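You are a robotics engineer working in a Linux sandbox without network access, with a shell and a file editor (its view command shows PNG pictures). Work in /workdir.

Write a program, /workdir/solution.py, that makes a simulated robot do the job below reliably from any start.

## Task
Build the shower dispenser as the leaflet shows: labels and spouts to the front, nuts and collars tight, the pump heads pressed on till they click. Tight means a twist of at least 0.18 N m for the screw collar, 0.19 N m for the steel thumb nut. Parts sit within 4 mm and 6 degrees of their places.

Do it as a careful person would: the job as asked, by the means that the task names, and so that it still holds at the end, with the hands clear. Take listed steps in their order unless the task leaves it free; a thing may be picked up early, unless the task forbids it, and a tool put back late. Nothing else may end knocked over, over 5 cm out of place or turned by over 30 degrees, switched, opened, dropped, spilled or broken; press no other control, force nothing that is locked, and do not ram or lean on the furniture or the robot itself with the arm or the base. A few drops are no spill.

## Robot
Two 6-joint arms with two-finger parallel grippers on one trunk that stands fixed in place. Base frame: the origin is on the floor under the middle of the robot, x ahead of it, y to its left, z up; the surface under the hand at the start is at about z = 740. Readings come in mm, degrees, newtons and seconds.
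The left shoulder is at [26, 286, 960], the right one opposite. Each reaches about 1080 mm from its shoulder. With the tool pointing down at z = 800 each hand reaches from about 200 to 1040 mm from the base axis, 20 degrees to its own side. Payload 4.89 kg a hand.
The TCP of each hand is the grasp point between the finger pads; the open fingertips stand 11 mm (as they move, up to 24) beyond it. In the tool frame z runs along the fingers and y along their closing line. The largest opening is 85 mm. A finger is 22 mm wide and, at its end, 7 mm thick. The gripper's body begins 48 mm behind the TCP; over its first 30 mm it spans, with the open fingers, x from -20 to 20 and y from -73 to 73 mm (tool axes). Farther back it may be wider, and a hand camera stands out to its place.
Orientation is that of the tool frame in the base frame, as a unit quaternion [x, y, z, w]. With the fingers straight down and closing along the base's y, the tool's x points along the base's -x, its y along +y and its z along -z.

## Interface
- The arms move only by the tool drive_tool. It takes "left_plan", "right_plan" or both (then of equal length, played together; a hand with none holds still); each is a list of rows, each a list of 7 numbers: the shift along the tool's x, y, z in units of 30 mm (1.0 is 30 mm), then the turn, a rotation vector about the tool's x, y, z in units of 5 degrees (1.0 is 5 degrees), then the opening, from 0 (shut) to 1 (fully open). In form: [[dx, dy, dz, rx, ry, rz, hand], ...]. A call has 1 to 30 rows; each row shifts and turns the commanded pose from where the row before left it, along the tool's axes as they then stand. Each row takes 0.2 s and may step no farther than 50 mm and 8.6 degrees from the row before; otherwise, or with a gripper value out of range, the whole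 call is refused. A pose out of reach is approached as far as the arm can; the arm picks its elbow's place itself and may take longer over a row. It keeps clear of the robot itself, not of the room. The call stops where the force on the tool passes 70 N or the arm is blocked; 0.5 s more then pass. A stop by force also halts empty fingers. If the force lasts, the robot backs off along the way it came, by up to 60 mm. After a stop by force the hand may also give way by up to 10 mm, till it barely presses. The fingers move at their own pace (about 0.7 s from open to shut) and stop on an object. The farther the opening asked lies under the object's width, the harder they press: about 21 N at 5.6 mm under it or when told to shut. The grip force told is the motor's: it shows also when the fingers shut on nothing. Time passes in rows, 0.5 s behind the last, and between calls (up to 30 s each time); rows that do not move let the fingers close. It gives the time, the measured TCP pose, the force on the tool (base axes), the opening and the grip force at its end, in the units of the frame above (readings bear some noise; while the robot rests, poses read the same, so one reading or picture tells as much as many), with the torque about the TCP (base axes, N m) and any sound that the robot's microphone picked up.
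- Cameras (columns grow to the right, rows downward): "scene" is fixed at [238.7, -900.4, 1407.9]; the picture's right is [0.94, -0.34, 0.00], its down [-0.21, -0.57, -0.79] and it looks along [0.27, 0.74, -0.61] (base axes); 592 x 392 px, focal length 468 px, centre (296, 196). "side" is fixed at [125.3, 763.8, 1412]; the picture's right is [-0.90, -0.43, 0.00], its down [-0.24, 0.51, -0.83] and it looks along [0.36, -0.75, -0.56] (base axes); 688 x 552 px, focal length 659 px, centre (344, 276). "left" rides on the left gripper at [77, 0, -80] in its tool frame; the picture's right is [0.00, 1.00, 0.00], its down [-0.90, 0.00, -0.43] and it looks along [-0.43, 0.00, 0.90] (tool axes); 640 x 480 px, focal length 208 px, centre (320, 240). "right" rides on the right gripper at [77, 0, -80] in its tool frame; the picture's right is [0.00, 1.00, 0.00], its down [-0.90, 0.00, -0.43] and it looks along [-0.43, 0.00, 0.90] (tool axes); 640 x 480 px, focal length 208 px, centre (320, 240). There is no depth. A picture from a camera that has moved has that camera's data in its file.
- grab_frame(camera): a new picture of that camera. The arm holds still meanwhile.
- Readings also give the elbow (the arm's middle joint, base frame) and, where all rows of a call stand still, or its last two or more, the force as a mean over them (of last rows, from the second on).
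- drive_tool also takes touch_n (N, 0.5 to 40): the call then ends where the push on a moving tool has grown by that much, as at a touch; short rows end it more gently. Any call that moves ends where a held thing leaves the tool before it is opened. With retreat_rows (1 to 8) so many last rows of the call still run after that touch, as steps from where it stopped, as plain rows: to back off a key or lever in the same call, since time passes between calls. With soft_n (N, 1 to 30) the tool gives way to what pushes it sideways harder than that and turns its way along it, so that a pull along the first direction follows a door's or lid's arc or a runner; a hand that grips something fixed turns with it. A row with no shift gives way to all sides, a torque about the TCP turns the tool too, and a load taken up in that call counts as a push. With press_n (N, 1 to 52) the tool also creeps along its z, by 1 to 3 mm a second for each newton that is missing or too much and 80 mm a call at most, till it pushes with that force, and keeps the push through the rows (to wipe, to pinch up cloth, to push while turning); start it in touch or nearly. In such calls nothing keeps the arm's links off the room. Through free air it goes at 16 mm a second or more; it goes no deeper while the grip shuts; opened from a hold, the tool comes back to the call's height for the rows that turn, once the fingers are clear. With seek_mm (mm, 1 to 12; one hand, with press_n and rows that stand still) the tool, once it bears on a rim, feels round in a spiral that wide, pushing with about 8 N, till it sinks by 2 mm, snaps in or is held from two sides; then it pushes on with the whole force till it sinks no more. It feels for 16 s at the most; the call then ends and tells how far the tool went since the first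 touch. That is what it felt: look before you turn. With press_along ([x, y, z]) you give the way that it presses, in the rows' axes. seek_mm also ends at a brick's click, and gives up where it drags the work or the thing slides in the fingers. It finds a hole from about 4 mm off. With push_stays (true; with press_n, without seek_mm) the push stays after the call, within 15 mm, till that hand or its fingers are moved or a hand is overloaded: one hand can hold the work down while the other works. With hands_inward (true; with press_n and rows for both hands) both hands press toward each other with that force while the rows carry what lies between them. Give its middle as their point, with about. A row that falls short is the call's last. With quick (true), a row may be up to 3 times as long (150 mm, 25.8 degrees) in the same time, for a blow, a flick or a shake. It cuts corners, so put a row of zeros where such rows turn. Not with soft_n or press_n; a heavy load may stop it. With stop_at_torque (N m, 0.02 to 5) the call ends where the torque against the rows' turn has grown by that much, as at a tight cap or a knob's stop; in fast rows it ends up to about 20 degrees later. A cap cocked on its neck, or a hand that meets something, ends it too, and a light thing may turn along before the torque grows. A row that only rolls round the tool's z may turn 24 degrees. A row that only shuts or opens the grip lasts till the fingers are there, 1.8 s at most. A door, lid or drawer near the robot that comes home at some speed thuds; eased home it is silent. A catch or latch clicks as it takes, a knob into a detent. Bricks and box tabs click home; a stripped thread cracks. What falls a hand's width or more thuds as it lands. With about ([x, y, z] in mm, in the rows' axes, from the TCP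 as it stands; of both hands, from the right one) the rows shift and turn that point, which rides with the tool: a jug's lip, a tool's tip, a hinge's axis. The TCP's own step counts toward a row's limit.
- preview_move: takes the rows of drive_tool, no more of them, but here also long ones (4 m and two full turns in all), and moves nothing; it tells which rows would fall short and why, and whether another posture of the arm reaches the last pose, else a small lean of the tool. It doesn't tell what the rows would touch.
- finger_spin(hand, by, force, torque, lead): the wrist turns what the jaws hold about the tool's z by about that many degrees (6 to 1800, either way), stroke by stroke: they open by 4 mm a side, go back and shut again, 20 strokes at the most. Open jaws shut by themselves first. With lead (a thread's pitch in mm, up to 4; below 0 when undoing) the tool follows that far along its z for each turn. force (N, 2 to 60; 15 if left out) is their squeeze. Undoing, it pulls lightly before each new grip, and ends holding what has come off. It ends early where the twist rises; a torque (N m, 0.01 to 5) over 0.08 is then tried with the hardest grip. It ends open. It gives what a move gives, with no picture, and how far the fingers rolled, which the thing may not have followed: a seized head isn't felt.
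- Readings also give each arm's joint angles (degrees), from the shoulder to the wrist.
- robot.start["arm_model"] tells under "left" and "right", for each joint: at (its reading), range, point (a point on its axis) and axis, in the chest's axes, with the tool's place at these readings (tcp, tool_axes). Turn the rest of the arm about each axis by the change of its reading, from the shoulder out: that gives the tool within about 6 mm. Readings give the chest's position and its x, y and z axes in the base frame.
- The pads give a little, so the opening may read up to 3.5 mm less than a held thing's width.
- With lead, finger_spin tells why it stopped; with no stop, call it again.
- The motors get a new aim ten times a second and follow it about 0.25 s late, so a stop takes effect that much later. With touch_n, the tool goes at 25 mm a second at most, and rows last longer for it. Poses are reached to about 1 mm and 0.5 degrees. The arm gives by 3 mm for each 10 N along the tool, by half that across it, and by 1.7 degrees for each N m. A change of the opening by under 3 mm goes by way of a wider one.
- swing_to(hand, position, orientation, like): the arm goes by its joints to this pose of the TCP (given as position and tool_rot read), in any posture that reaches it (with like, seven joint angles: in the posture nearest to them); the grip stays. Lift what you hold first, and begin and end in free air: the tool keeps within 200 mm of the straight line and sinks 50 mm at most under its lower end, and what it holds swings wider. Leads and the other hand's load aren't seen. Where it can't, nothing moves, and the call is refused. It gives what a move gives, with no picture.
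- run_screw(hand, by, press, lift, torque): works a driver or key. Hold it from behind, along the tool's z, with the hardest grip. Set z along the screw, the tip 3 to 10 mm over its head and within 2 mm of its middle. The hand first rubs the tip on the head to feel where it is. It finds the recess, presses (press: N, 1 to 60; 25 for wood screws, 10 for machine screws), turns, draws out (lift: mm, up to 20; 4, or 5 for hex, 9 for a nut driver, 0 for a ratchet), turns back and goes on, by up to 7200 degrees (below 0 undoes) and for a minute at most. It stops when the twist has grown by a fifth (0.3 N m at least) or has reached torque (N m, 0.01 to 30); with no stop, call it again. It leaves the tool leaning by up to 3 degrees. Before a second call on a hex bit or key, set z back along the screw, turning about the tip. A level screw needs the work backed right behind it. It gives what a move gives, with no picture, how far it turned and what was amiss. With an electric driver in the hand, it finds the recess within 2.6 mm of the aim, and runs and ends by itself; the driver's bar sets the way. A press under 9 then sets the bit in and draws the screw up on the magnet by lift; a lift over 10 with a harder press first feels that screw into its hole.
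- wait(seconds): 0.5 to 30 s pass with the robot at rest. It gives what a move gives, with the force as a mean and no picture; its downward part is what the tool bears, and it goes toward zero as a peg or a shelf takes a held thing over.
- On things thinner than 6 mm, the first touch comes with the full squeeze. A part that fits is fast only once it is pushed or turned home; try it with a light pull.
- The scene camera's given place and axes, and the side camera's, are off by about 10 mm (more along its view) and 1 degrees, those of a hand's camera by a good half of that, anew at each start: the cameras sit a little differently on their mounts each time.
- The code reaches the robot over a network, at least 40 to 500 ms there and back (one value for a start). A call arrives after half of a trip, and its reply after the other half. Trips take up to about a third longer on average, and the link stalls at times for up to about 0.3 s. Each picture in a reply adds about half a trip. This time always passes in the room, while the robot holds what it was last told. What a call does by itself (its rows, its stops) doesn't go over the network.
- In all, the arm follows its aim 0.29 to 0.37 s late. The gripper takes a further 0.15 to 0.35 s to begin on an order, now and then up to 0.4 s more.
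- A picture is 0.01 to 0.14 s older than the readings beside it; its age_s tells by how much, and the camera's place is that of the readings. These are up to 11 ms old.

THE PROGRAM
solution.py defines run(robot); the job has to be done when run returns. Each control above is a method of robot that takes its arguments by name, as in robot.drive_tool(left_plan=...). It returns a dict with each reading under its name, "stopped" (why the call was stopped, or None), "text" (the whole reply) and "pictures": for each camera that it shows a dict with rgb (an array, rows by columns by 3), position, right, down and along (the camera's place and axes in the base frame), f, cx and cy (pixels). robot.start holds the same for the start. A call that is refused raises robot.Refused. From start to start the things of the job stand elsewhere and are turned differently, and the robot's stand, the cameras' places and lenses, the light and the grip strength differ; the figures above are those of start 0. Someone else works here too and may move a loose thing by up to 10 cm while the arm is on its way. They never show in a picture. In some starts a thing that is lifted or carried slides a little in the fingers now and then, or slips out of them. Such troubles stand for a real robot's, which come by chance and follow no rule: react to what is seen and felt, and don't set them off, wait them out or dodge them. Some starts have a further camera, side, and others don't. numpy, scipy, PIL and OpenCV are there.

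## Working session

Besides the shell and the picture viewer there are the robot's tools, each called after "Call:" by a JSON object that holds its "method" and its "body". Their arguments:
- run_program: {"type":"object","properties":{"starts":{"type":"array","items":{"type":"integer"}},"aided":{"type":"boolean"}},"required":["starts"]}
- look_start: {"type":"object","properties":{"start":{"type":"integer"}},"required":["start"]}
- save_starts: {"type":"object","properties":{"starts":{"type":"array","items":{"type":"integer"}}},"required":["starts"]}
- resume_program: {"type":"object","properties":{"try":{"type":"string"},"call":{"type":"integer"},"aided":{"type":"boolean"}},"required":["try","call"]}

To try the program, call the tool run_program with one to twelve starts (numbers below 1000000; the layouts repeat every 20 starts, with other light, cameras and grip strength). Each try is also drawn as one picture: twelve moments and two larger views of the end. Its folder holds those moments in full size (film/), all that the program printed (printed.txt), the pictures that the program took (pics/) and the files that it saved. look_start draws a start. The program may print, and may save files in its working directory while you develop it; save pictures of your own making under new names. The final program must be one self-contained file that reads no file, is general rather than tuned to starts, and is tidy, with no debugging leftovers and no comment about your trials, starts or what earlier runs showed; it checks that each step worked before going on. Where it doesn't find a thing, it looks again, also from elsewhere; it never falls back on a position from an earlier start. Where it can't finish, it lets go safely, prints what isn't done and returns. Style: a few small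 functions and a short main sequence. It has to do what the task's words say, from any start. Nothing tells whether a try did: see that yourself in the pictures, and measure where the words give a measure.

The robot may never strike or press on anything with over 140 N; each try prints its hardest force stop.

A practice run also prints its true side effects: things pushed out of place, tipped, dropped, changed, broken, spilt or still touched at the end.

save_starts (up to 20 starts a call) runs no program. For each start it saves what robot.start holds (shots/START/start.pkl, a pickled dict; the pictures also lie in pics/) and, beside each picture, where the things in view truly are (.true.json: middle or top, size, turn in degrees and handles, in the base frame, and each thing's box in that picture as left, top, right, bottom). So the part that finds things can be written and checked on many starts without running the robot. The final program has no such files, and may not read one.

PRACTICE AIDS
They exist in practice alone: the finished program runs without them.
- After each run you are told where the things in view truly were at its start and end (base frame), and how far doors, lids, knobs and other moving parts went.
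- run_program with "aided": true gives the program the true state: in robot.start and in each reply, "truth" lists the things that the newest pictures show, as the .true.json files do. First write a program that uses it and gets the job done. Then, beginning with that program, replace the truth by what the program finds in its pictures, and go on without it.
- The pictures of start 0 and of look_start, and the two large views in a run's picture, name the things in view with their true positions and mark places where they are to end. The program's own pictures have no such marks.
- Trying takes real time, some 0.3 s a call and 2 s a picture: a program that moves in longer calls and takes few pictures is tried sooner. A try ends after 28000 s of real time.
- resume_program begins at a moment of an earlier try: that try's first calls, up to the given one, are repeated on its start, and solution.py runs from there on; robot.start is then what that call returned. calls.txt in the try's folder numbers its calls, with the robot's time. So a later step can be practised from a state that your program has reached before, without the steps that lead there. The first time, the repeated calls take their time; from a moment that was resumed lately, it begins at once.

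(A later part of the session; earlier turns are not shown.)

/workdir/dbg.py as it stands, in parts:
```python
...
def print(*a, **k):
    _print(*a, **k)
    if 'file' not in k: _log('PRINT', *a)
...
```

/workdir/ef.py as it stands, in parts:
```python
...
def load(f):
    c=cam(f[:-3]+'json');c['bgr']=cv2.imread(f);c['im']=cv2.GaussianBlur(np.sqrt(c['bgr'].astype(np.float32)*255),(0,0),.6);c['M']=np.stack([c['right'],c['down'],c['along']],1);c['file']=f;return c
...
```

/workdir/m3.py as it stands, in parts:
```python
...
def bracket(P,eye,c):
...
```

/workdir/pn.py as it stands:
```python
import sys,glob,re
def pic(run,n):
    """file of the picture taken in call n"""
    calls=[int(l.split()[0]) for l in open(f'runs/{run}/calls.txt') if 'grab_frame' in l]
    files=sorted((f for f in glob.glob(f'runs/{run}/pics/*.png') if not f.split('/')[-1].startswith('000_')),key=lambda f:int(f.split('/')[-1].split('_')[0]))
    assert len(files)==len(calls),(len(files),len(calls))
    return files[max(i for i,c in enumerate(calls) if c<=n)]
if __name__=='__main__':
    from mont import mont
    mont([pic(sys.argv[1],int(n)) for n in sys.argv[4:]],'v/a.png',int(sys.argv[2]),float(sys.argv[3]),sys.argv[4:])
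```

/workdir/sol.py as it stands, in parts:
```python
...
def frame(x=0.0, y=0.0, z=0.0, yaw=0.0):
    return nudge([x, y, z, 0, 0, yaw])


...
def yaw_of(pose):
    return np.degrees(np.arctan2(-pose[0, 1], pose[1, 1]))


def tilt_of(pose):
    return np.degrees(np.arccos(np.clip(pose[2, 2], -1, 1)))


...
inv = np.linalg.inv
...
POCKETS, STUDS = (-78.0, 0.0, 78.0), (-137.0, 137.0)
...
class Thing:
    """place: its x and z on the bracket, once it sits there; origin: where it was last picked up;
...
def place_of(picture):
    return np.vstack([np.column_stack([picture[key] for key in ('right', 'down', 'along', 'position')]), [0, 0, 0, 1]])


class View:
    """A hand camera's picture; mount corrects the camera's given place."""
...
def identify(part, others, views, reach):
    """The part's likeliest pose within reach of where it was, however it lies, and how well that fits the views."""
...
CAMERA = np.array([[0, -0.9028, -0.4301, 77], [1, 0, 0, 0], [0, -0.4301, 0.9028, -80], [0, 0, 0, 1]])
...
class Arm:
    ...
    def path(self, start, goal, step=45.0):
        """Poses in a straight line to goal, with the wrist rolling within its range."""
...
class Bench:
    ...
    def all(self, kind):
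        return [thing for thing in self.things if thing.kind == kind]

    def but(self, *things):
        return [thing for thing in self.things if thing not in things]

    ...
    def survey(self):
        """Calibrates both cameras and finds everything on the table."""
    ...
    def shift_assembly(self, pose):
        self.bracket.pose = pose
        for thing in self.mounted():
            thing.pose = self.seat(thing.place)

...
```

Call:
{"method": "run_program", "body": {"starts": [300,301,302,303,304,305,306,307,308,309], "aided": false}}

```text
start 300: the program ran to its end; ended at 1494 s after 735 calls; force stops 0; side effects: none; picture: runs/036_start300/film.png
truly, at the start (base frame, mm): dispenser bracket middle [574.0, -76.0, 799.0], turned -100.0 degrees; orange shampoo bottle middle [487.0, 412.0, 796.0], turned -27.0 degrees; pump middle [599.0, -340.0, 809.0], turned -90.0 degrees; cream conditioner bottle middle [715.0, 253.0, 796.0], turned 126.0 degrees; pump middle [599.0, -400.0, 809.0], turned -90.0 degrees; green body wash bottle middle [837.0, 77.0, 796.0], turned 8.0 degrees; pump middle [599.0, -460.0, 809.0], turned -90.0 degrees; lock bar middle [464.0, -100.0, 756.0], turned -90.0 degrees; screw collar middle [422.0, -319.0, 749.0], turned -62.0 degrees; pump head middle [427.0, 134.0, 750.0], turned -89.0 degrees; screw collar middle [544.0, -436.0, 749.0], turned -85.0 degrees; pump head middle [476.0, 184.0, 750.0], turned -110.0 degrees; screw collar middle [456.0, -501.0, 749.0], turned -122.0 degrees; pump head middle [497.0, 254.0, 750.0], turned -75.0 degrees; steel thumb nut middle [524.0, 130.0, 747.0], turned -73.0 degrees; steel thumb nut middle [557.0, 234.0, 747.0], turned 7.0 degrees
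truly, at the end (base frame, mm): dispenser bracket middle [573.0, -75.0, 799.0], turned -100.0 degrees; orange shampoo bottle middle [584.0, 3.0, 804.0], turned -99.0 degrees; pump middle [571.0, -74.0, 830.0], turned -69.0 degrees; cream conditioner bottle middle [571.0, -75.0, 804.0], turned -100.0 degrees; pump middle [584.0, 2.0, 830.0], turned -55.0 degrees; green body wash bottle middle [557.0, -151.0, 804.0], turned -99.0 degrees; pump middle [557.0, -151.0, 830.0], turned -55.0 degrees; lock bar middle [571.0, -75.0, 837.0], turned -100.0 degrees; screw collar middle [584.0, 3.0, 857.0], turned -39.0 degrees; pump head middle [560.0, -72.0, 891.0], turned -100.0 degrees; screw collar middle [557.0, -151.0, 857.0], turned -78.0 degrees; pump head middle [545.0, -149.0, 891.0], turned -100.0 degrees; screw collar middle [571.0, -75.0, 857.0], turned -82.0 degrees; pump head middle [573.0, 5.0, 891.0], turned -101.0 degrees; steel thumb nut middle [595.0, 60.0, 848.0], turned -119.0 degrees; steel thumb nut middle [547.0, -210.0, 848.0], turned -64.0 degrees
The dispenser is built.

start 301: the program ran to its end; ended at 1635 s after 738 calls; force stops 0; side effects: none; picture: runs/036_start301/film.png
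truly, at the start (base frame, mm): dispenser bracket middle [623.0, 47.0, 799.0], turned 104.0 degrees; orange shampoo bottle middle [663.0, 324.0, 796.0], turned -179.0 degrees; pump middle [649.0, -190.0, 809.0], turned -90.0 degrees; cream conditioner bottle middle [818.0, 514.0, 796.0], turned 170.0 degrees; pump middle [649.0, -250.0, 809.0], turned -90.0 degrees; green body wash bottle middle [705.0, 479.0, 796.0], turned 58.0 degrees; pump middle [649.0, -310.0, 809.0], turned -90.0 degrees; lock bar middle [514.0, 50.0, 756.0], turned -90.0 degrees; screw collar middle [459.0, -118.0, 749.0], turned -81.0 degrees; pump head middle [577.0, 330.0, 750.0], turned -129.0 degrees; screw collar middle [523.0, -254.0, 749.0], turned -96.0 degrees; pump head middle [511.0, 274.0, 750.0], turned -88.0 degrees; screw collar middle [507.0, -324.0, 749.0], turned -118.0 degrees; pump head middle [558.0, 494.0, 750.0], turned -100.0 degrees; steel thumb nut middle [584.0, 258.0, 747.0], turned -72.0 degrees; steel thumb nut middle [565.0, 419.0, 747.0], turned -113.0 degrees
truly, at the end (base frame, mm): dispenser bracket middle [622.0, 47.0, 799.0], turned 104.0 degrees; orange shampoo bottle middle [644.0, -28.0, 804.0], turned 104.0 degrees; pump middle [625.0, 47.0, 830.0], turned -64.0 degrees; cream conditioner bottle middle [624.0, 47.0, 804.0], turned 105.0 degrees; pump middle [604.0, 122.0, 830.0], turned -66.0 degrees; green body wash bottle middle [605.0, 122.0, 804.0], turned 105.0 degrees; pump middle [644.0, -28.0, 830.0], turned -63.0 degrees; lock bar middle [623.0, 47.0, 837.0], turned -76.0 degrees; screw collar middle [605.0, 122.0, 857.0], turned -62.0 degrees; pump head middle [636.0, 50.0, 891.0], turned 104.0 degrees; screw collar middle [624.0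, 47.0, 857.0], turned -87.0 degrees; pump head middle [655.0, -25.0, 891.0], turned 104.0 degrees; screw collar middle [644.0, -28.0, 857.0], turned -91.0 degrees; pump head middle [616.0, 125.0, 891.0], turned 104.0 degrees; steel thumb nut middle [591.0, 180.0, 848.0], turned -69.0 degrees; steel thumb nut middle [658.0, -86.0, 848.0], turned -171.0 degrees
Trouble: the bar has left the fingers.
Trouble: the fingers have missed the collar.
The dispenser is built.

start 302: the program ran to its end; ended at 1512 s after 726 calls; force stops 0; side effects: none; picture: runs/036_start302/film.png
truly, at the start (base frame, mm): dispenser bracket middle [616.0, -61.0, 799.0], turned -102.0 degrees; orange shampoo bottle middle [731.0, 53.0, 796.0], turned 32.0 degrees; pump middle [649.0, -290.0, 809.0], turned -90.0 degrees; cream conditioner bottle middle [688.0, 274.0, 796.0], turned -11.0 degrees; pump middle [649.0, -350.0, 809.0], turned -90.0 degrees; green body wash bottle middle [809.0, 287.0, 796.0], turned -121.0 degrees; pump middle [649.0, -410.0, 809.0], turned -90.0 degrees; lock bar middle [511.0, -49.0, 756.0], turned -89.0 degrees; screw collar middle [502.0, -262.0, 749.0], turned -101.0 degrees; pump head middle [484.0, 189.0, 750.0], turned -90.0 degrees; screw collar middle [556.0, -270.0, 749.0], turned -88.0 degrees; pump head middle [591.0, 283.0, 750.0], turned 49.0 degrees; screw collar middle [509.0, -412.0, 749.0], turned 12.0 degrees; pump head middle [513.0, 297.0, 750.0], turned 48.0 degrees; steel thumb nut middle [580.0, 227.0, 747.0], turned -99.0 degrees; steel thumb nut middle [664.0, 184.0, 747.0], turned -114.0 degrees
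truly, at the end (base frame, mm): dispenser bracket middle [615.0, -61.0, 799.0], turned -102.0 degrees; orange shampoo bottle middle [629.0, 15.0, 804.0], turned -100.0 degrees; pump middle [614.0, -60.0, 830.0], turned -49.0 degrees; cream conditioner bottle middle [614.0, -61.0, 804.0], turned -101.0 degrees; pump middle [629.0, 15.0, 830.0], turned -42.0 degrees; green body wash bottle middle [598.0, -137.0, 804.0], turned -100.0 degrees; pump middle [597.0, -137.0, 830.0], turned -58.0 degrees; lock bar middle [612.0, -60.0, 837.0], turned -102.0 degrees; screw collar middle [614.0, -61.0, 857.0], turned -96.0 degrees; pump head middle [617.0, 18.0, 891.0], turned -102.0 degrees; screw collar middle [598.0, -137.0, 857.0], turned -87.0 degrees; pump head middle [586.0, -134.0, 891.0], turned -102.0 degrees; screw collar middle [629.0, 15.0, 857.0], turned 44.0 degrees; pump head middle [602.0, -58.0, 891.0], turned -101.0 degrees; steel thumb nut middle [586.0, -195.0, 848.0], turned -171.0 degrees; steel thumb nut middle [641.0, 73.0, 848.0], turned -169.0 degrees
The dispenser is built.

start 303: the program ran to its end; ended at 1445 s after 640 calls; force stops 0; side effects: none; picture: runs/036_start303/film.png
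truly, at the start (base frame, mm): dispenser bracket middle [620.0, -44.0, 799.0], turned -83.0 degrees; orange shampoo bottle middle [786.0, 253.0, 796.0], turned -111.0 degrees; pump middle [649.0, -340.0, 809.0], turned -90.0 degrees; cream conditioner bottle middle [693.0, 175.0, 796.0], turned -127.0 degrees; pump middle [649.0, -400.0, 809.0], turned -90.0 degrees; green body wash bottle middle [500.0, 351.0, 796.0], turned -33.0 degrees; pump middle [649.0, -460.0, 809.0], turned -90.0 degrees; lock bar middle [514.0, -100.0, 756.0], turned -90.0 degrees; screw collar middle [550.0, -303.0, 749.0], turned 174.0 degrees; pump head middle [474.0, 99.0, 750.0], turned -74.0 degrees; screw collar middle [593.0, -379.0, 749.0], turned -112.0 degrees; pump head middle [510.0, 178.0, 750.0], turned -86.0 degrees; screw collar middle [508.0, -431.0, 749.0], turned -155.0 degrees; pump head middle [616.0, 227.0, 750.0], turned 41.0 degrees; steel thumb nut middle [617.0, 169.0, 747.0], turned -89.0 degrees; steel thumb nut middle [697.0, 268.0, 747.0], turned -4.0 degrees
truly, at the end (base frame, mm): dispenser bracket middle [620.0, -44.0, 799.0], turned -83.0 degrees; orange shampoo bottle middle [609.0, 32.0, 804.0], turned -83.0 degrees; pump middle [618.0, -45.0, 830.0], turned -64.0 degrees; cream conditioner bottle middle [618.0, -45.0, 804.0], turned -82.0 degrees; pump middle [608.0, 32.0, 830.0], turned -55.0 degrees; green body wash bottle middle [628.0, -122.0, 804.0], turned -82.0 degrees; pump middle [628.0, -122.0, 830.0], turned -47.0 degrees; lock bar middle [618.0, -44.0, 837.0], turned -83.0 degrees; screw collar middle [618.0, -45.0, 857.0], turned -176.0 degrees; pump head middle [616.0, -123.0, 891.0], turned -84.0 degrees; screw collar middle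 [628.0, -122.0, 857.0], turned -102.0 degrees; pump head middle [606.0, -47.0, 891.0], turned -83.0 degrees; screw collar middle [609.0, 32.0, 857.0], turned -130.0 degrees; pump head middle [597.0, 31.0, 891.0], turned -82.0 degrees; steel thumb nut middle [635.0, -180.0, 848.0], turned -159.0 degrees; steel thumb nut middle [601.0, 92.0, 848.0], turned -50.0 degrees
The dispenser is built.

start 304: the program ran to its end; ended at 1769 s after 802 calls; force stops 0; side effects: none; picture: runs/036_start304/film.png
truly, at the start (base frame, mm): dispenser bracket middle [639.0, -145.0, 799.0], turned 81.0 degrees; orange shampoo bottle middle [750.0, 177.0, 796.0], turned -11.0 degrees; pump middle [599.0, -340.0, 809.0], turned -90.0 degrees; cream conditioner bottle middle [627.0, 212.0, 796.0], turned -102.0 degrees; pump middle [599.0, -400.0, 809.0], turned -90.0 degrees; green body wash bottle middle [585.0, 104.0, 796.0], turned 179.0 degrees; pump middle [599.0, -460.0, 809.0], turned -90.0 degrees; lock bar middle [464.0, -100.0, 756.0], turned -90.0 degrees; screw collar middle [477.0, -291.0, 749.0], turned 86.0 degrees; pump head middle [463.0, 87.0, 750.0], turned -103.0 degrees; screw collar middle [512.0, -361.0, 749.0], turned -97.0 degrees; pump head middle [527.0, 208.0, 750.0], turned -132.0 degrees; screw collar middle [430.0, -406.0, 749.0], turned -8.0 degrees; pump head middle [437.0, 304.0, 750.0], turned -73.0 degrees; steel thumb nut middle [652.0, 84.0, 747.0], turned -171.0 degrees; steel thumb nut middle [522.0, 278.0, 747.0], turned -81.0 degrees
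truly, at the end (base frame, mm): dispenser bracket middle [639.0, -144.0, 799.0], turned 81.0 degrees; orange shampoo bottle middle [629.0, -222.0, 804.0], turned 82.0 degrees; pump middle [641.0, -145.0, 830.0], turned -70.0 degrees; cream conditioner bottle middle [641.0, -144.0, 804.0], turned 83.0 degrees; pump middle [652.0, -68.0, 830.0], turned -53.0 degrees; green body wash bottle middle [652.0, -68.0, 804.0], turned 82.0 degrees; pump middle [629.0, -221.0, 830.0], turned -73.0 degrees; lock bar middle [640.0, -145.0, 837.0], turned -99.0 degrees; screw collar middle [641.0, -144.0, 857.0], turned 85.0 degrees; pump head middle [641.0, -223.0, 891.0], turned 80.0 degrees; screw collar middle [629.0, -222.0, 857.0], turned -91.0 degrees; pump head middle [653.0, -147.0, 891.0], turned 82.0 degrees; screw collar middle [652.0, -68.0, 857.0], turned 23.0 degrees; pump head middle [664.0, -70.0, 891.0], turned 81.0 degrees; steel thumb nut middle [620.0, -280.0, 848.0], turned 132.0 degrees; steel thumb nut middle [661.0, -9.0, 848.0], turned -134.0 degrees
Trouble: the head has left the fingers.
The dispenser is built.

start 305: the program ran to its end; ended at 1502 s after 755 calls; force stops 0; side effects: none; picture: runs/036_start305/film.png
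truly, at the start (base frame, mm): dispenser bracket middle [631.0, 147.0, 799.0], turned 90.0 degrees; orange shampoo bottle middle [753.0, 522.0, 796.0], turned -159.0 degrees; pump middle [699.0, -140.0, 809.0], turned -90.0 degrees; cream conditioner bottle middle [737.0, 181.0, 796.0], turned 177.0 degrees; pump middle [699.0, -200.0, 809.0], turned -90.0 degrees; green body wash bottle middle [938.0, 285.0, 796.0], turned -1.0 degrees; pump middle [699.0, -260.0, 809.0], turned -90.0 degrees; lock bar middle [564.0, 100.0, 756.0], turned -90.0 degrees; screw collar middle [552.0, -114.0, 749.0], turned -3.0 degrees; pump head middle [628.0, 349.0, 750.0], turned -96.0 degrees; screw collar middle [633.0, -58.0, 749.0], turned -112.0 degrees; pump head middle [526.0, 295.0, 750.0], turned -58.0 degrees; screw collar middle [552.0, -326.0, 749.0], turned 78.0 degrees; pump head middle [671.0, 488.0, 750.0], turned -112.0 degrees; steel thumb nut middle [743.0, 348.0, 747.0], turned -33.0 degrees; steel thumb nut middle [681.0, 426.0, 747.0], turned -117.0 degrees
truly, at the end (base frame, mm): dispenser bracket middle [664.0, 147.0, 799.0], turned 90.0 degrees; orange shampoo bottle middle [666.0, 69.0, 804.0], turned 89.0 degrees; pump middle [666.0, 148.0, 830.0], turned -69.0 degrees; cream conditioner bottle middle [666.0, 147.0, 804.0], turned 91.0 degrees; pump middle [667.0, 226.0, 830.0], turned -51.0 degrees; green body wash bottle middle [667.0, 226.0, 804.0], turned 91.0 degrees; pump middle [666.0, 70.0, 830.0], turned -61.0 degrees; lock bar middle [666.0, 147.0, 837.0], turned -90.0 degrees; screw collar middle [666.0, 147.0, 857.0], turned 7.0 degrees; pump head middle [678.0, 70.0, 891.0], turned 89.0 degrees; screw collar middle [666.0, 69.0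, 857.0], turned -83.0 degrees; pump head middle [679.0, 226.0, 891.0], turned 91.0 degrees; screw collar middle [667.0, 226.0, 857.0], turned 115.0 degrees; pump head middle [678.0, 147.0, 891.0], turned 89.0 degrees; steel thumb nut middle [666.0, 10.0, 848.0], turned -81.0 degrees; steel thumb nut middle [666.0, 284.0, 848.0], turned 171.0 degrees
The dispenser is built.

start 306: the program ran to its end; ended at 1476 s after 676 calls; force stops 0; side effects: none; picture: runs/036_start306/film.png
truly, at the start (base frame, mm): dispenser bracket middle [718.0, 4.0, 799.0], turned 87.0 degrees; orange shampoo bottle middle [896.0, 173.0, 796.0], turned -110.0 degrees; pump middle [699.0, -340.0, 809.0], turned -90.0 degrees; cream conditioner bottle middle [569.0, 381.0, 796.0], turned 28.0 degrees; pump middle [699.0, -400.0, 809.0], turned -90.0 degrees; green body wash bottle middle [816.0, 311.0, 796.0], turned 2.0 degrees; pump middle [699.0, -460.0, 809.0], turned -90.0 degrees; lock bar middle [564.0, -100.0, 756.0], turned -90.0 degrees; screw collar middle [631.0, -292.0, 749.0], turned 56.0 degrees; pump head middle [531.0, 119.0, 750.0], turned -60.0 degrees; screw collar middle [518.0, -375.0, 749.0], turned -142.0 degrees; pump head middle [655.0, 266.0, 750.0], turned -84.0 degrees; screw collar middle [600.0, -519.0, 749.0], turned -73.0 degrees; pump head middle [578.0, 208.0, 750.0], turned 124.0 degrees; steel thumb nut middle [630.0, 140.0, 747.0], turned 115.0 degrees; steel thumb nut middle [724.0, 235.0, 747.0], turned -121.0 degrees
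truly, at the end (base frame, mm): dispenser bracket middle [718.0, 4.0, 799.0], turned 87.0 degrees; orange shampoo bottle middle [716.0, -73.0, 804.0], turned 87.0 degrees; pump middle [721.0, 3.0, 830.0], turned -54.0 degrees; cream conditioner bottle middle [721.0, 3.0, 804.0], turned 87.0 degrees; pump middle [725.0, 81.0, 830.0], turned -51.0 degrees; green body wash bottle middle [725.0, 82.0, 804.0], turned 89.0 degrees; pump middle [716.0, -73.0, 830.0], turned -64.0 degrees; lock bar middle [719.0, 4.0, 837.0], turned -93.0 degrees; screw collar middle [716.0, -73.0, 857.0], turned 56.0 degrees; pump head middle [732.0, 3.0, 891.0], turned 87.0 degrees; screw collar middle [725.0, 82.0, 857.0], turned -112.0 degrees; pump head middle [737.0, 81.0, 891.0], turned 88.0 degrees; screw collar middle [721.0, 3.0, 857.0], turned -30.0 degrees; pump head middle [727.0, -74.0, 891.0], turned 87.0 degrees; steel thumb nut middle [712.0, -133.0, 848.0], turned 65.0 degrees; steel thumb nut middle [728.0, 141.0, 848.0], turned 180.0 degrees
The dispenser is built.

start 307: the program ran to its end; ended at 1630 s after 791 calls; force stops 0; side effects: none; picture: runs/036_start307/film.png
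truly, at the start (base frame, mm): dispenser bracket middle [632.0, 12.0, 799.0], turned -94.0 degrees; orange shampoo bottle middle [594.0, 547.0, 796.0], turned -34.0 degrees; pump middle [649.0, -190.0, 809.0], turned -90.0 degrees; cream conditioner bottle middle [665.0, 227.0, 796.0], turned -126.0 degrees; pump middle [649.0, -250.0, 809.0], turned -90.0 degrees; green body wash bottle middle [758.0, 183.0, 796.0], turned 146.0 degrees; pump middle [649.0, -310.0, 809.0], turned -90.0 degrees; lock bar middle [514.0, 50.0, 756.0], turned -90.0 degrees; screw collar middle [491.0, -182.0, 749.0], turned -89.0 degrees; pump head middle [481.0, 244.0, 750.0], turned -90.0 degrees; screw collar middle [544.0, -260.0, 749.0], turned -115.0 degrees; pump head middle [592.0, 319.0, 750.0], turned -69.0 degrees; screw collar middle [464.0, -351.0, 749.0], turned -79.0 degrees; pump head middle [479.0, 357.0, 750.0], turned -85.0 degrees; steel thumb nut middle [666.0, 311.0, 747.0], turned -67.0 degrees; steel thumb nut middle [683.0, 418.0, 747.0], turned -104.0 degrees
truly, at the end (base frame, mm): dispenser bracket middle [632.0, 12.0, 799.0], turned -94.0 degrees; orange shampoo bottle middle [635.0, 90.0, 804.0], turned -92.0 degrees; pump middle [630.0, 13.0, 830.0], turned -71.0 degrees; cream conditioner bottle middle [630.0, 13.0, 804.0], turned -95.0 degrees; pump middle [635.0, 91.0, 830.0], turned -66.0 degrees; green body wash bottle middle [625.0, -66.0, 804.0], turned -94.0 degrees; pump middle [626.0, -67.0, 830.0], turned -68.0 degrees; lock bar middle [629.0, 13.0, 837.0], turned -94.0 degrees; screw collar middle [630.0, 13.0, 857.0], turned 142.0 degrees; pump head middle [618.0, 13.0, 891.0], turned -94.0 degrees; screw collar middle [635.0, 90.0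, 857.0], turned -104.0 degrees; pump head middle [623.0, 91.0, 891.0], turned -93.0 degrees; screw collar middle [625.0, -66.0, 857.0], turned -58.0 degrees; pump head middle [614.0, -66.0, 891.0], turned -94.0 degrees; steel thumb nut middle [621.0, -124.0, 848.0], turned -129.0 degrees; steel thumb nut middle [639.0, 149.0, 848.0], turned -157.0 degrees
Trouble: the bottle has left the fingers.
Trouble: the collar has left the fingers.
Trouble: the collar has left the fingers.
The dispenser is built.

start 308: the program ran to its end; ended at 1693 s after 768 calls; force stops 0; side effects: none; picture: runs/036_start308/film.png
truly, at the start (base frame, mm): dispenser bracket middle [678.0, 12.0, 799.0], turned -83.0 degrees; orange shampoo bottle middle [713.0, 289.0, 796.0], turned -9.0 degrees; pump middle [599.0, -190.0, 809.0], turned -90.0 degrees; cream conditioner bottle middle [754.0, 441.0, 796.0], turned -23.0 degrees; pump middle [599.0, -250.0, 809.0], turned -90.0 degrees; green body wash bottle middle [574.0, 75.0, 796.0], turned -3.0 degrees; pump middle [599.0, -310.0, 809.0], turned -90.0 degrees; lock bar middle [465.0, 49.0, 756.0], turned -89.0 degrees; screw collar middle [497.0, -192.0, 749.0], turned -97.0 degrees; pump head middle [502.0, 250.0, 750.0], turned -80.0 degrees; screw collar middle [482.0, -255.0, 749.0], turned 78.0 degrees; pump head middle [470.0, 338.0, 750.0], turned -82.0 degrees; screw collar middle [423.0, -247.0, 749.0], turned 89.0 degrees; pump head middle [582.0, 424.0, 750.0], turned -140.0 degrees; steel thumb nut middle [652.0, 336.0, 747.0], turned -98.0 degrees; steel thumb nut middle [566.0, 260.0, 747.0], turned -62.0 degrees
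truly, at the end (base frame, mm): dispenser bracket middle [677.0, 12.0, 799.0], turned -83.0 degrees; orange shampoo bottle middle [666.0, 89.0, 804.0], turned -82.0 degrees; pump middle [675.0, 11.0, 830.0], turned -77.0 degrees; cream conditioner bottle middle [675.0, 11.0, 804.0], turned -83.0 degrees; pump middle [666.0, 89.0, 830.0], turned -40.0 degrees; green body wash bottle middle [684.0, -66.0, 804.0], turned -83.0 degrees; pump middle [684.0, -66.0, 830.0], turned -76.0 degrees; lock bar middle [675.0, 11.0, 837.0], turned -83.0 degrees; screw collar middle [666.0, 89.0, 857.0], turned -108.0 degrees; pump head middle [664.0, 10.0, 891.0], turned -83.0 degrees; screw collar middle [684.0, -66.0, 857.0], turned 83.0 degrees; pump head middle [655.0, 88.0, 891.0], turned -83.0 degrees; screw collar middle [675.0, 11.0, 857.0], turned 109.0 degrees; pump head middle [673.0, -67.0, 891.0], turned -84.0 degrees; steel thumb nut middle [659.0, 148.0, 848.0], turned -137.0 degrees; steel thumb nut middle [692.0, -124.0, 848.0], turned -136.0 degrees
Trouble: the bottle has left the fingers.
The dispenser is built.

start 309: the program ran to its end; ended at 3106 s after 1251 calls; force stops 0; side effects: none; picture: runs/036_start309/film.png
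truly, at the start (base frame, mm): dispenser bracket middle [608.0, -40.0, 799.0], turned -87.0 degrees; orange shampoo bottle middle [614.0, 201.0, 796.0], turned 0.0 degrees; pump middle [649.0, -240.0, 809.0], turned -90.0 degrees; cream conditioner bottle middle [732.0, 125.0, 796.0], turned -64.0 degrees; pump middle [649.0, -300.0, 809.0], turned -90.0 degrees; green body wash bottle middle [527.0, 486.0, 796.0], turned -166.0 degrees; pump middle [649.0, -360.0, 809.0], turned -90.0 degrees; lock bar middle [514.0, 0.0, 756.0], turned -90.0 degrees; screw collar middle [450.0, -126.0, 749.0], turned -86.0 degrees; pump head middle [499.0, 199.0, 750.0], turned -109.0 degrees; screw collar middle [551.0, -280.0, 749.0], turned -51.0 degrees; pump head middle [511.0, 258.0, 750.0], turned -66.0 degrees; screw collar middle [482.0, -352.0, 749.0], turned -130.0 degrees; pump head middle [620.0, 431.0, 750.0], turned 116.0 degrees; steel thumb nut middle [651.0, 291.0, 747.0], turned 48.0 degrees; steel thumb nut middle [711.0, 230.0, 747.0], turned -111.0 degrees
truly, at the end (base frame, mm): dispenser bracket middle [620.0, -39.0, 799.0], turned -87.0 degrees; orange shampoo bottle middle [615.0, 39.0, 804.0], turned -87.0 degrees; pump middle [619.0, -40.0, 830.0], turned -74.0 degrees; cream conditioner bottle middle [619.0, -39.0, 804.0], turned -85.0 degrees; pump middle [615.0, 38.0, 830.0], turned -56.0 degrees; green body wash bottle middle [623.0, -118.0, 804.0], turned -86.0 degrees; pump middle [623.0, -117.0, 830.0], turned -56.0 degrees; lock bar middle [619.0, -39.0, 837.0], turned -87.0 degrees; screw collar middle [623.0, -118.0, 857.0], turned -131.0 degrees; pump head middle [611.0, -118.0, 891.0], turned -87.0 degrees; screw collar middle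 [619.0, -39.0, 857.0], turned -39.0 degrees; pump head middle [607.0, -41.0, 891.0], turned -87.0 degrees; screw collar middle [615.0, 39.0, 857.0], turned -104.0 degrees; pump head middle [603.0, 37.0, 891.0], turned -87.0 degrees; steel thumb nut middle [626.0, -176.0, 848.0], turned -20.0 degrees; steel thumb nut middle [611.0, 97.0, 848.0], turned -156.0 degrees
Trouble: the bottle has left the fingers.
Trouble: the nut has left the fingers.
Trouble: the collar has left the fingers.
Trouble: the collar is not seen where it was.
Trouble: no hand can get at the collar.
The dispenser is built.
```

View /workdir/runs/036_start309/film.png

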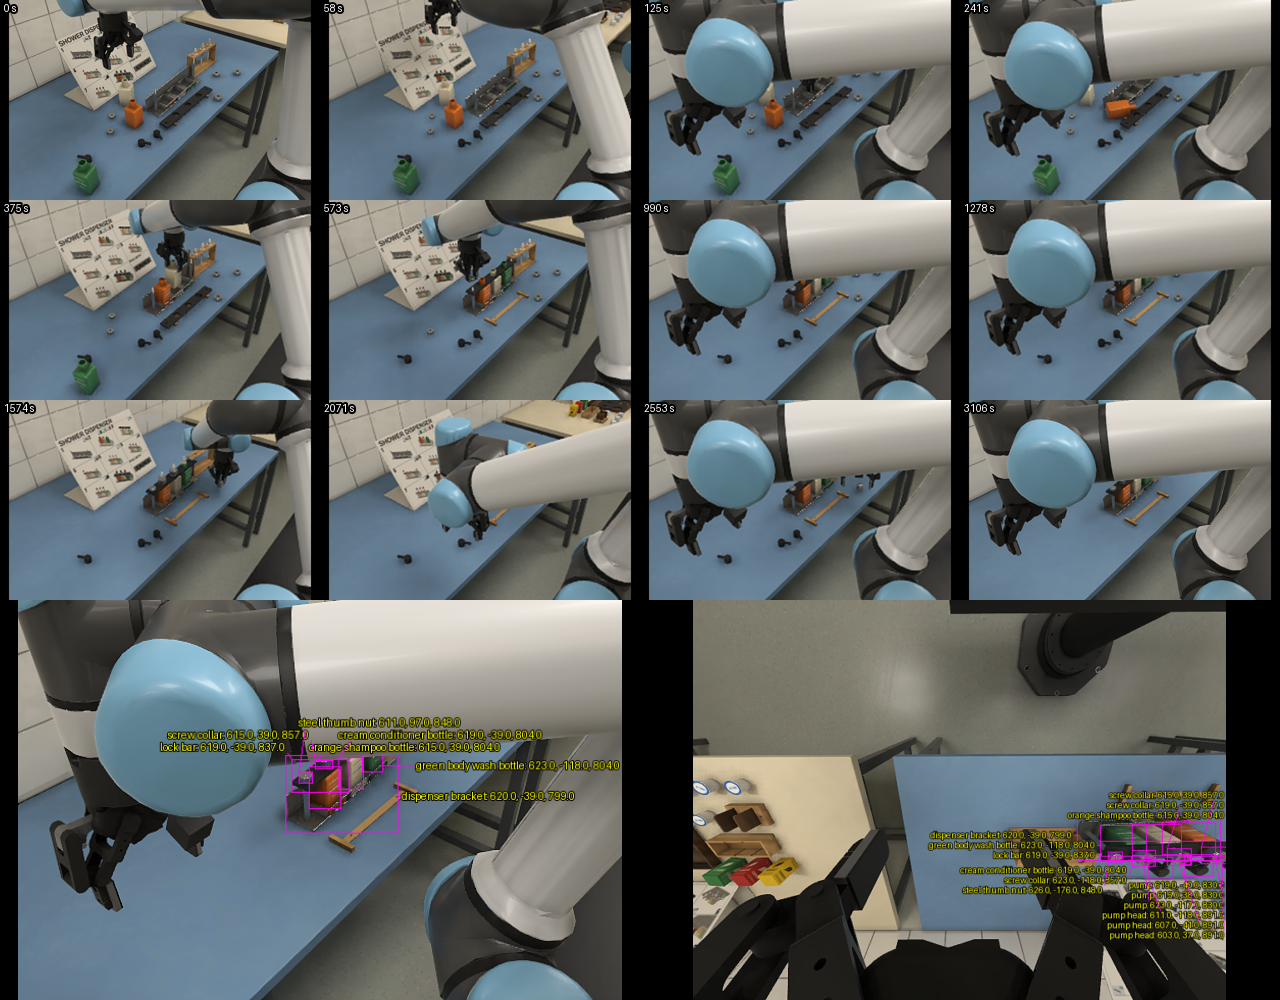

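```bash
cd /workdir; cp solution.py solution_036.py; cp -r src src_036; ls runs/036_start309; head -c 1500 runs/036_start309/calls.txt; echo; grep -n -i "left the tool\|thud" runs/036_start3*/calls.txt | cut -c1-220
```

```text
calls.txt
film
film.png
pics
printed.txt
solution.py
1 2.4 s drive_tool
2 3.6 s drive_tool
3 5.5 s drive_tool
4 6.6 s drive_tool
5 6.9 s grab_frame
6 9.8 s drive_tool
7 11.0 s drive_tool
8 11.4 s grab_frame
9 14.7 s drive_tool
10 16.8 s drive_tool
11 17.1 s grab_frame
12 19.4 s drive_tool
13 20.6 s drive_tool
14 21.0 s grab_frame
15 24.2 s drive_tool
16 24.5 s grab_frame
17 28.1 s drive_tool
18 28.4 s grab_frame
19 34.1 s drive_tool
20 34.4 s grab_frame
21 38.0 s drive_tool
22 38.3 s grab_frame
23 45.1 s drive_tool
24 46.3 s drive_tool
25 48.9 s drive_tool
26 50.0 s drive_tool
27 50.4 s grab_frame
28 52.5 s drive_tool
29 54.5 s drive_tool
30 54.9 s grab_frame
31 57.7 s drive_tool
32 58.9 s drive_tool
33 59.2 s grab_frame
34 61.6 s drive_tool
35 62.8 s drive_tool
36 63.1 s grab_frame
37 66.3 s drive_tool
38 66.6 s grab_frame
39 70.2 s drive_tool
40 70.5 s grab_frame
41 76.2 s drive_tool
42 76.5 s grab_frame
43 83.6 s drive_tool
44 85.4 s drive_tool
45 85.7 s grab_frame
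46 104.2 s drive_tool
47 105.4 s drive_tool
48 106.6 s drive_tool
49 110.4 s drive_tool
50 111.6 s drive_tool
51 111.9 s grab_frame
52 114.5 s drive_tool
53 116.2 s drive_tool
54 117.7 s drive_tool
55 119.3 s drive_tool
56 120.8 s drive_tool
57 123.4 s drive_tool
58 124.5 s drive_tool
59 126.0 s drive_tool
60 128.2 s drive_tool
61 128.6 s grab_frame
62 132.6 s drive_tool
63 133.8 s drive_tool
64 138.6 s drive_tool
65 140.7 s drive_tool
66 141.0 s grab_frame
67 143.5 s drive_tool
68 144.7 s drive_tool
69 144.9 s grab_frame
70 146.8 s drive_tool
71 147.2 s grab_fram
```

```bash
cd /workdir; export OMP_NUM_THREADS=1 OPENBLAS_NUM_THREADS=1; python - <<'E'
import json,glob
from pn import pic
run='036_start309'
L=[l.split() for l in open(f'runs/{run}/calls.txt')]
for l in L:
    if l[3]=='finger_spin': print(l[0],l[1],'spin',end='; ')
print()
for l in L:
    if l[3]=='grab_frame' and 1350<float(l[1])<2600:
        f=pic(run,int(l[0]));j=json.load(open(f[:-4]+'.json'));print(l[0],int(float(l[1])),f.split('_')[-1][0],[round(x) for x in j['position']],end='; ')
E
```

```text
329 653.2 spin; 330 716.4 spin; 331 752.0 spin; 372 875.6 spin; 373 938.3 spin; 374 974.5 spin; 543 1278.3 spin; 595 1411.2 spin; 1097 2867.8 spin; 
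599 1416 r [552, -77, 1017]; 602 1421 r [374, -146, 1011]; 604 1424 r [375, -146, 899]; 609 1431 r [374, -148, 846]; 614 1441 r [620, -38, 1010]; 616 1445 r [561, -135, 1010]; 618 1448 r [662, -186, 1010]; 621 1466 r [594, -93, 969]; 624 1471 r [532, -206, 971]; 626 1475 r [624, -246, 970]; 630 1490 r [486, 70, 1010]; 632 1494 r [453, -38, 1009]; 634 1498 r [563, -63, 1010]; 639 1520 l [531, 151, 969]; 641 1524 l [424, 112, 969]; 643 1527 l [470, 9, 970]; 645 1539 l [426, 121, 1010]; 647 1545 l [511, 157, 913]; 653 1553 l [513, 157, 856]; 658 1561 l [411, -150, 929]; 663 1566 l [412, -150, 903]; 671 1576 l [413, -149, 876]; 682 1596 r [472, -105, 1011]; 684 1600 r [409, -196, 1012]; 686 1604 r [508, -252, 1010]; 689 1622 r [386, -212, 1022]; 691 1626 r [302, -286, 1024]; 693 1630 r [385, -364, 1023]; 696 1645 r [519, -174, 1010]; 698 1649 r [442, -256, 1010]; 700 1653 r [531, -327, 1010]; 703 1670 r [359, -86, 1022]; 705 1674 r [307, -186, 1019]; 707 1678 r [411, -232, 1022]; 710 1693 r [486, 70, 1010]; 712 1696 r [452, -39, 1010]; 714 1700 r [563, -64, 1010]; 716 1717 r [370, 47, 970]; 718 1721 r [344, -64, 971]; 720 1725 r [456, -80, 970]; 724 1741 r [782, -173, 1010]; 726 1745 r [702, -253, 1010]; 728 1749 r [790, -327, 1009]; 731 1766 r [824, -65, 968]; 733 1770 r [754, -156, 971]; 735 1774 r [852, -216, 969]; 739 1791 r [559, -436, 1010]; 741 1795 r [450, -465, 1011]; 743 1799 r [490, -572, 1010]; 746 1816 r [441, -292, 1021]; 748 1819 r [342, -347, 1019]; 750 1823 r [405, -440, 1022]; 753 1837 r [758, 73, 1010]; 755 1841 r [708, -26, 1009]; 757 1845 r [812, -70, 1010]; 759 1861 r [810, 31, 970]; 761 1865 r [752, -65, 971]; 763 1869 r [853, -114, 969]; 770 1890 l [533, 325, 1010]; 772 1894 l [443, 256, 1010]; 774 1897 l [521, 173, 1010]; 777 1915 l [431, 273, 970];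 779 1919 l [332, 219, 969]; 781 1923 l [396, 125, 970]; 787 1941 r [807, -428, 1009]; 789 1945 r [706, -479, 1010]; 791 1949 r [764, -576, 1011]; 794 1966 r [923, -578, 1026]; 796 1970 r [815, -612, 1024]; 798 1974 r [860, -717, 1025]; 803 1990 l [790, 326, 1011]; 805 1994 l [704, 253, 1011]; 807 1998 l [782, 173, 1010]; 809 2015 l [826, 270, 970]; 811 2019 l [732, 204, 970]; 813 2023 l [808, 118, 970]; 817 2038 l [492, 571, 1010]; 819 2042 l [451, 466, 1010]; 821 2045 l [560, 433, 1010]; 824 2063 l [405, 432, 1020]; 826 2067 l [336, 341, 1020]; 828 2071 l [437, 282, 1020]; 831 2086 l [764, 574, 1010]; 833 2090 l [706, 477, 1009]; 835 2093 l [809, 428, 1009]; 838 2112 l [863, 723, 1018]; 840 2116 l [818, 619, 1019]; 842 2120 l [926, 584, 1019]; 845 2135 l [728, 205, 1010]; 847 2138 l [751, 131, 1009]; 849 2142 l [783, 260, 1010]; 851 2151 l [689, 174, 861]; 855 2160 l [828, 259, 1010]; 857 2164 l [733, 192, 1010]; 859 2168 l [806, 107, 1010]; 861 2184 l [944, 314, 1061]; 864 2190 l [821, 256, 1021]; 867 2196 l [938, 188, 1061]; 872 2214 l [859, 292, 1029]; 878 2223 l [914, 330, 1091]; 882 2229 l [852, 277, 1030]; 886 2236 l [908, 178, 1089]; 888 2252 l [940, 376, 1024]; 890 2255 l [854, 319, 1045]; 894 2262 l [943, 222, 1024]; 898 2278 l [790, 327, 1010]; 900 2282 l [703, 253, 1010]; 902 2286 l [783, 173, 1011]; 904 2302 l [874, 331, 1030]; 906 2306 l [788, 259, 970]; 909 2312 l [906, 191, 990]; 913 2329 l [764, 575, 1010]; 915 2333 l [705, 478, 1009]; 917 2337 l [810, 428, 1010]; 920 2353 l [859, 722, 1021]; 922 2357 l [814, 616, 1021]; 924 2360 l [924, 581, 1021]; 930 2381 r [758, 75, 1009]; 932 2385 r [706, -27, 1010]; 934 2389 r [813, -70, 1010]; 936 2405 r [816, 42, 970]; 938 2409 r [760, -57, 970]; 940 2413 r [863, -104, 970]; 946 2431 l [533, 326, 1010]; 948 2434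 l [444, 256, 1010]; 950 2438 l [520, 173, 1009]; 953 2456 l [413, 226, 1022]; 955 2460 l [308, 182, 1022]; 957 2463 l [359, 81, 1022]; 960 2477 l [491, 571, 1009]; 962 2481 l [451, 465, 1008]; 964 2485 l [560, 434, 1009]; 967 2502 l [404, 433, 1021]; 969 2506 l [337, 342, 1021]; 971 2510 l [435, 282, 1021]; 976 2529 r [486, 69, 1010]; 978 2533 r [452, -39, 1010]; 980 2537 r [563, -63, 1009]; 982 2553 r [369, 47, 972]; 984 2557 r [344, -63, 969]; 986 2561 r [455, -81, 970]; 990 2578 r [782, -173, 1010]; 992 2582 r [701, -253, 1010]; 994 2586 r [790, -326, 1010]; 
```

```bash
cd /workdir; export OMP_NUM_THREADS=1 OPENBLAS_NUM_THREADS=1; python pn.py 036_start309 3 0.66 609 614 621 639 647 653 658 663 671 682 689 691
```

```text
(no output)
```

View /workdir/v/a.png

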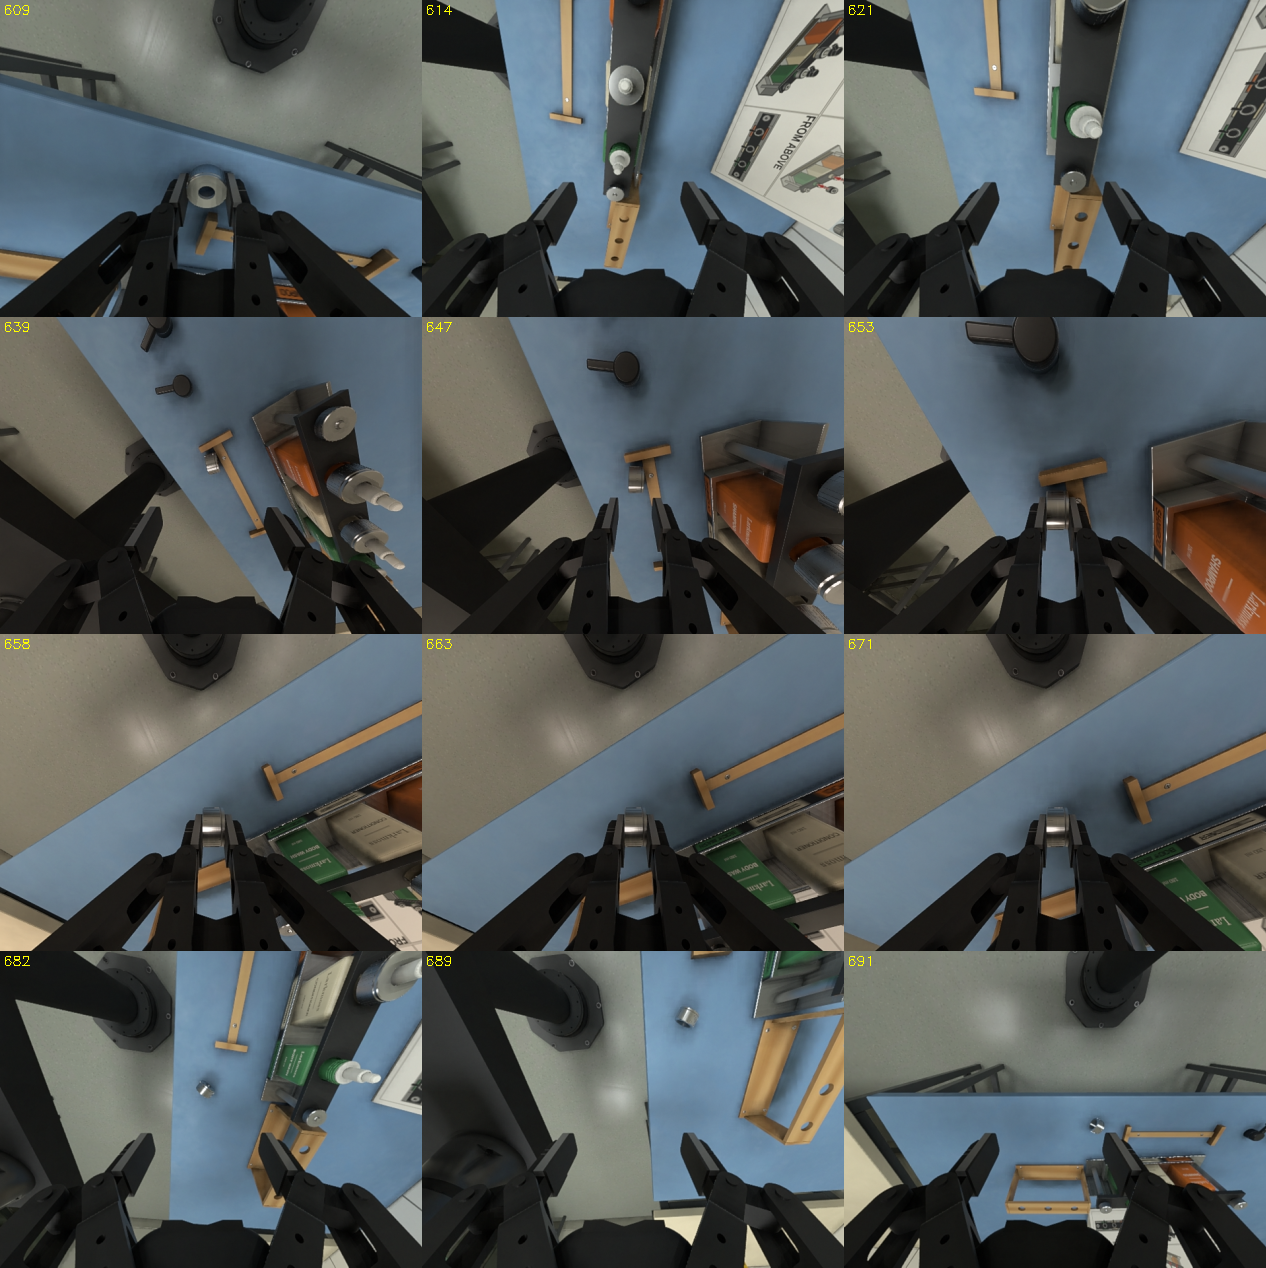

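```bash
cd /workdir; export OMP_NUM_THREADS=1 OPENBLAS_NUM_THREADS=1; cat > rp.py <<'E'
import json,pickle,os
from sol import *
import sol
from pn import pic
from PIL import Image
def load(run,n,width=85):
    f=pic(run,n);j=json.load(open(f[:-4]+'.json'))
    p={k:np.array(j[k]) for k in ('right','down','along','position')}|{k:j[k] for k in ('f','cx','cy')}
    p['rgb']=np.array(Image.open(f).convert('RGB'));p['tool']=place_of(p)@inv(CAMERA);p['width']=width;p['arm']=f.split('_')[-1][:-4]
    return p
def surveyed(run):
    fn=f'v/{run}.pkl'
    class R: start={f'{a}_{k}':v for a in('left','right') for k,v in(('position',[500,0,1000]),('tool_rot',[0,1,0,0]),('gripper_width',85))}|{'text':''}
    b=Bench(R)
    if os.path.exists(fn):
        m,t=pickle.load(open(fn,'rb'));b.things=[Thing(*x) for x in t]
        for a,x in zip(b.arms,m): a.mount=x
        return b
    calls=iter([int(l.split()[0]) for l in open(f'runs/{run}/calls.txt') if 'grab_frame' in l])
    b.go=lambda *a:None
    for a in b.arms: a.move=lambda *a:None; a.picture=lambda: load(run,next(calls))
    b.survey();pickle.dump(([a.mount for a in b.arms],[(t.kind,t.pose,t.colour) for t in b.things]),open(fn,'wb'))
    return b
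def view(b,run,n,width=85):
    p=load(run,n,width);return View(p,b.arms[p['arm']=='left'].mount)
def fmt(p): return f"({p[0,3]:.1f},{p[1,3]:.1f},{p[2,3]:.1f} y{yaw_of(p):.1f} t{tilt_of(p):.1f})"
E
cat > t6.py <<'E'
from rp import *
run='036_start309';b=surveyed(run)
print([(t.kind,fmt(t.pose)) for t in b.things])
b.bracket=b.all('bracket')[0];b.bracket.place=(0,0);b.bracket.pose=frame(618.3,-39.2,740,-87)
for t,x in zip(b.all('bottle'),POCKETS): t.place=(x,8)
for t,x in zip(b.all('pump'),POCKETS): t.place=(x,29)
for t,x in zip(b.all('collar')[:2],POCKETS): t.place=(x,108)
for t,x in zip(b.all('nut'),STUDS): t.place=(x,101)
b.all('bar')[0].place=(0,93);b.shift_assembly(b.bracket.pose)
part=b.all('collar')[2]
if __name__=='__main__':
  for pose,ns,reach in ((frame(480,-180,740),(682,684,686),150),(None,(689,691,693),30),(frame(520,-250,740),(696,698,700),150),(None,(703,705,707),30)):
    if pose is not None: part.pose=pose
    V=[view(b,run,n) for n in ns];q,part.pose=identify(part,b.but(part),V,reach);print(ns,round(q,2),fmt(part.middle),fmt(part.pose))
E
time python t6.py; python pn.py 036_start309 3 0.66 684 686 693 696 698 700 703 705 707
```

```text
[('bar', '(514.2,0.1,752.0 y-90.0 t0.0)'), ('rest', '(514.2,0.1,740.0 y-90.0 t0.0)'), ('leaflet', '(813.8,46.3,740.0 y-85.9 t0.0)'), ('rack', '(646.9,-299.1,740.0 y-90.0 t0.0)'), ('bracket', '(605.7,-39.9,740.0 y-86.9 t0.0)'), ('bottle', '(615.2,200.7,740.0 y-89.9 t0.0)'), ('bottle', '(732.0,125.6,740.0 y-63.5 t0.0)'), ('bottle', '(527.8,486.5,740.0 y-76.9 t0.0)'), ('pump', '(648.4,-239.7,748.0 y-88.7 t0.0)'), ('pump', '(648.4,-299.8,748.0 y-90.8 t0.0)'), ('pump', '(648.5,-359.9,748.0 y-91.4 t0.0)'), ('collar', '(550.1,-280.5,740.0 y-89.1 t0.0)'), ('collar', '(480.9,-351.5,740.0 y-89.2 t0.0)'), ('collar', '(449.2,-126.8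,740.0 y-88.2 t0.0)'), ('nut', '(651.5,291.1,740.0 y-90.9 t0.0)'), ('nut', '(710.5,229.9,740.0 y-89.1 t0.0)'), ('head', '(610.2,426.4,740.0 y115.8 t0.0)'), ('head', '(510.2,195.3,740.0 y-107.9 t0.0)'), ('head', '(522.4,262.4,740.0 y-65.7 t0.0)')]
(682, 684, 686) 0.63 (339.8,-287.5,865.7 y-0.0 t0.0) (334.2,-287.5,872.8 y0.1 t141.4)
(689, 691, 693) 0.27 (330.1,-307.1,804.9 y-0.0 t0.0) (336.3,-313.1,802.4 y131.1 t73.8)
(696, 698, 700) 0.5 (369.9,-160.8,864.7 y-0.0 t0.0) (371.5,-152.0,864.8 y-100.0 t90.2)
(703, 705, 707) 0.39 (401.7,-126.5,744.7 y-0.0 t0.0) (410.2,-126.4,747.6 y-179.4 t108.6)
real	0m46.878s
user	0m46.908s
sys	0m0.502s
```

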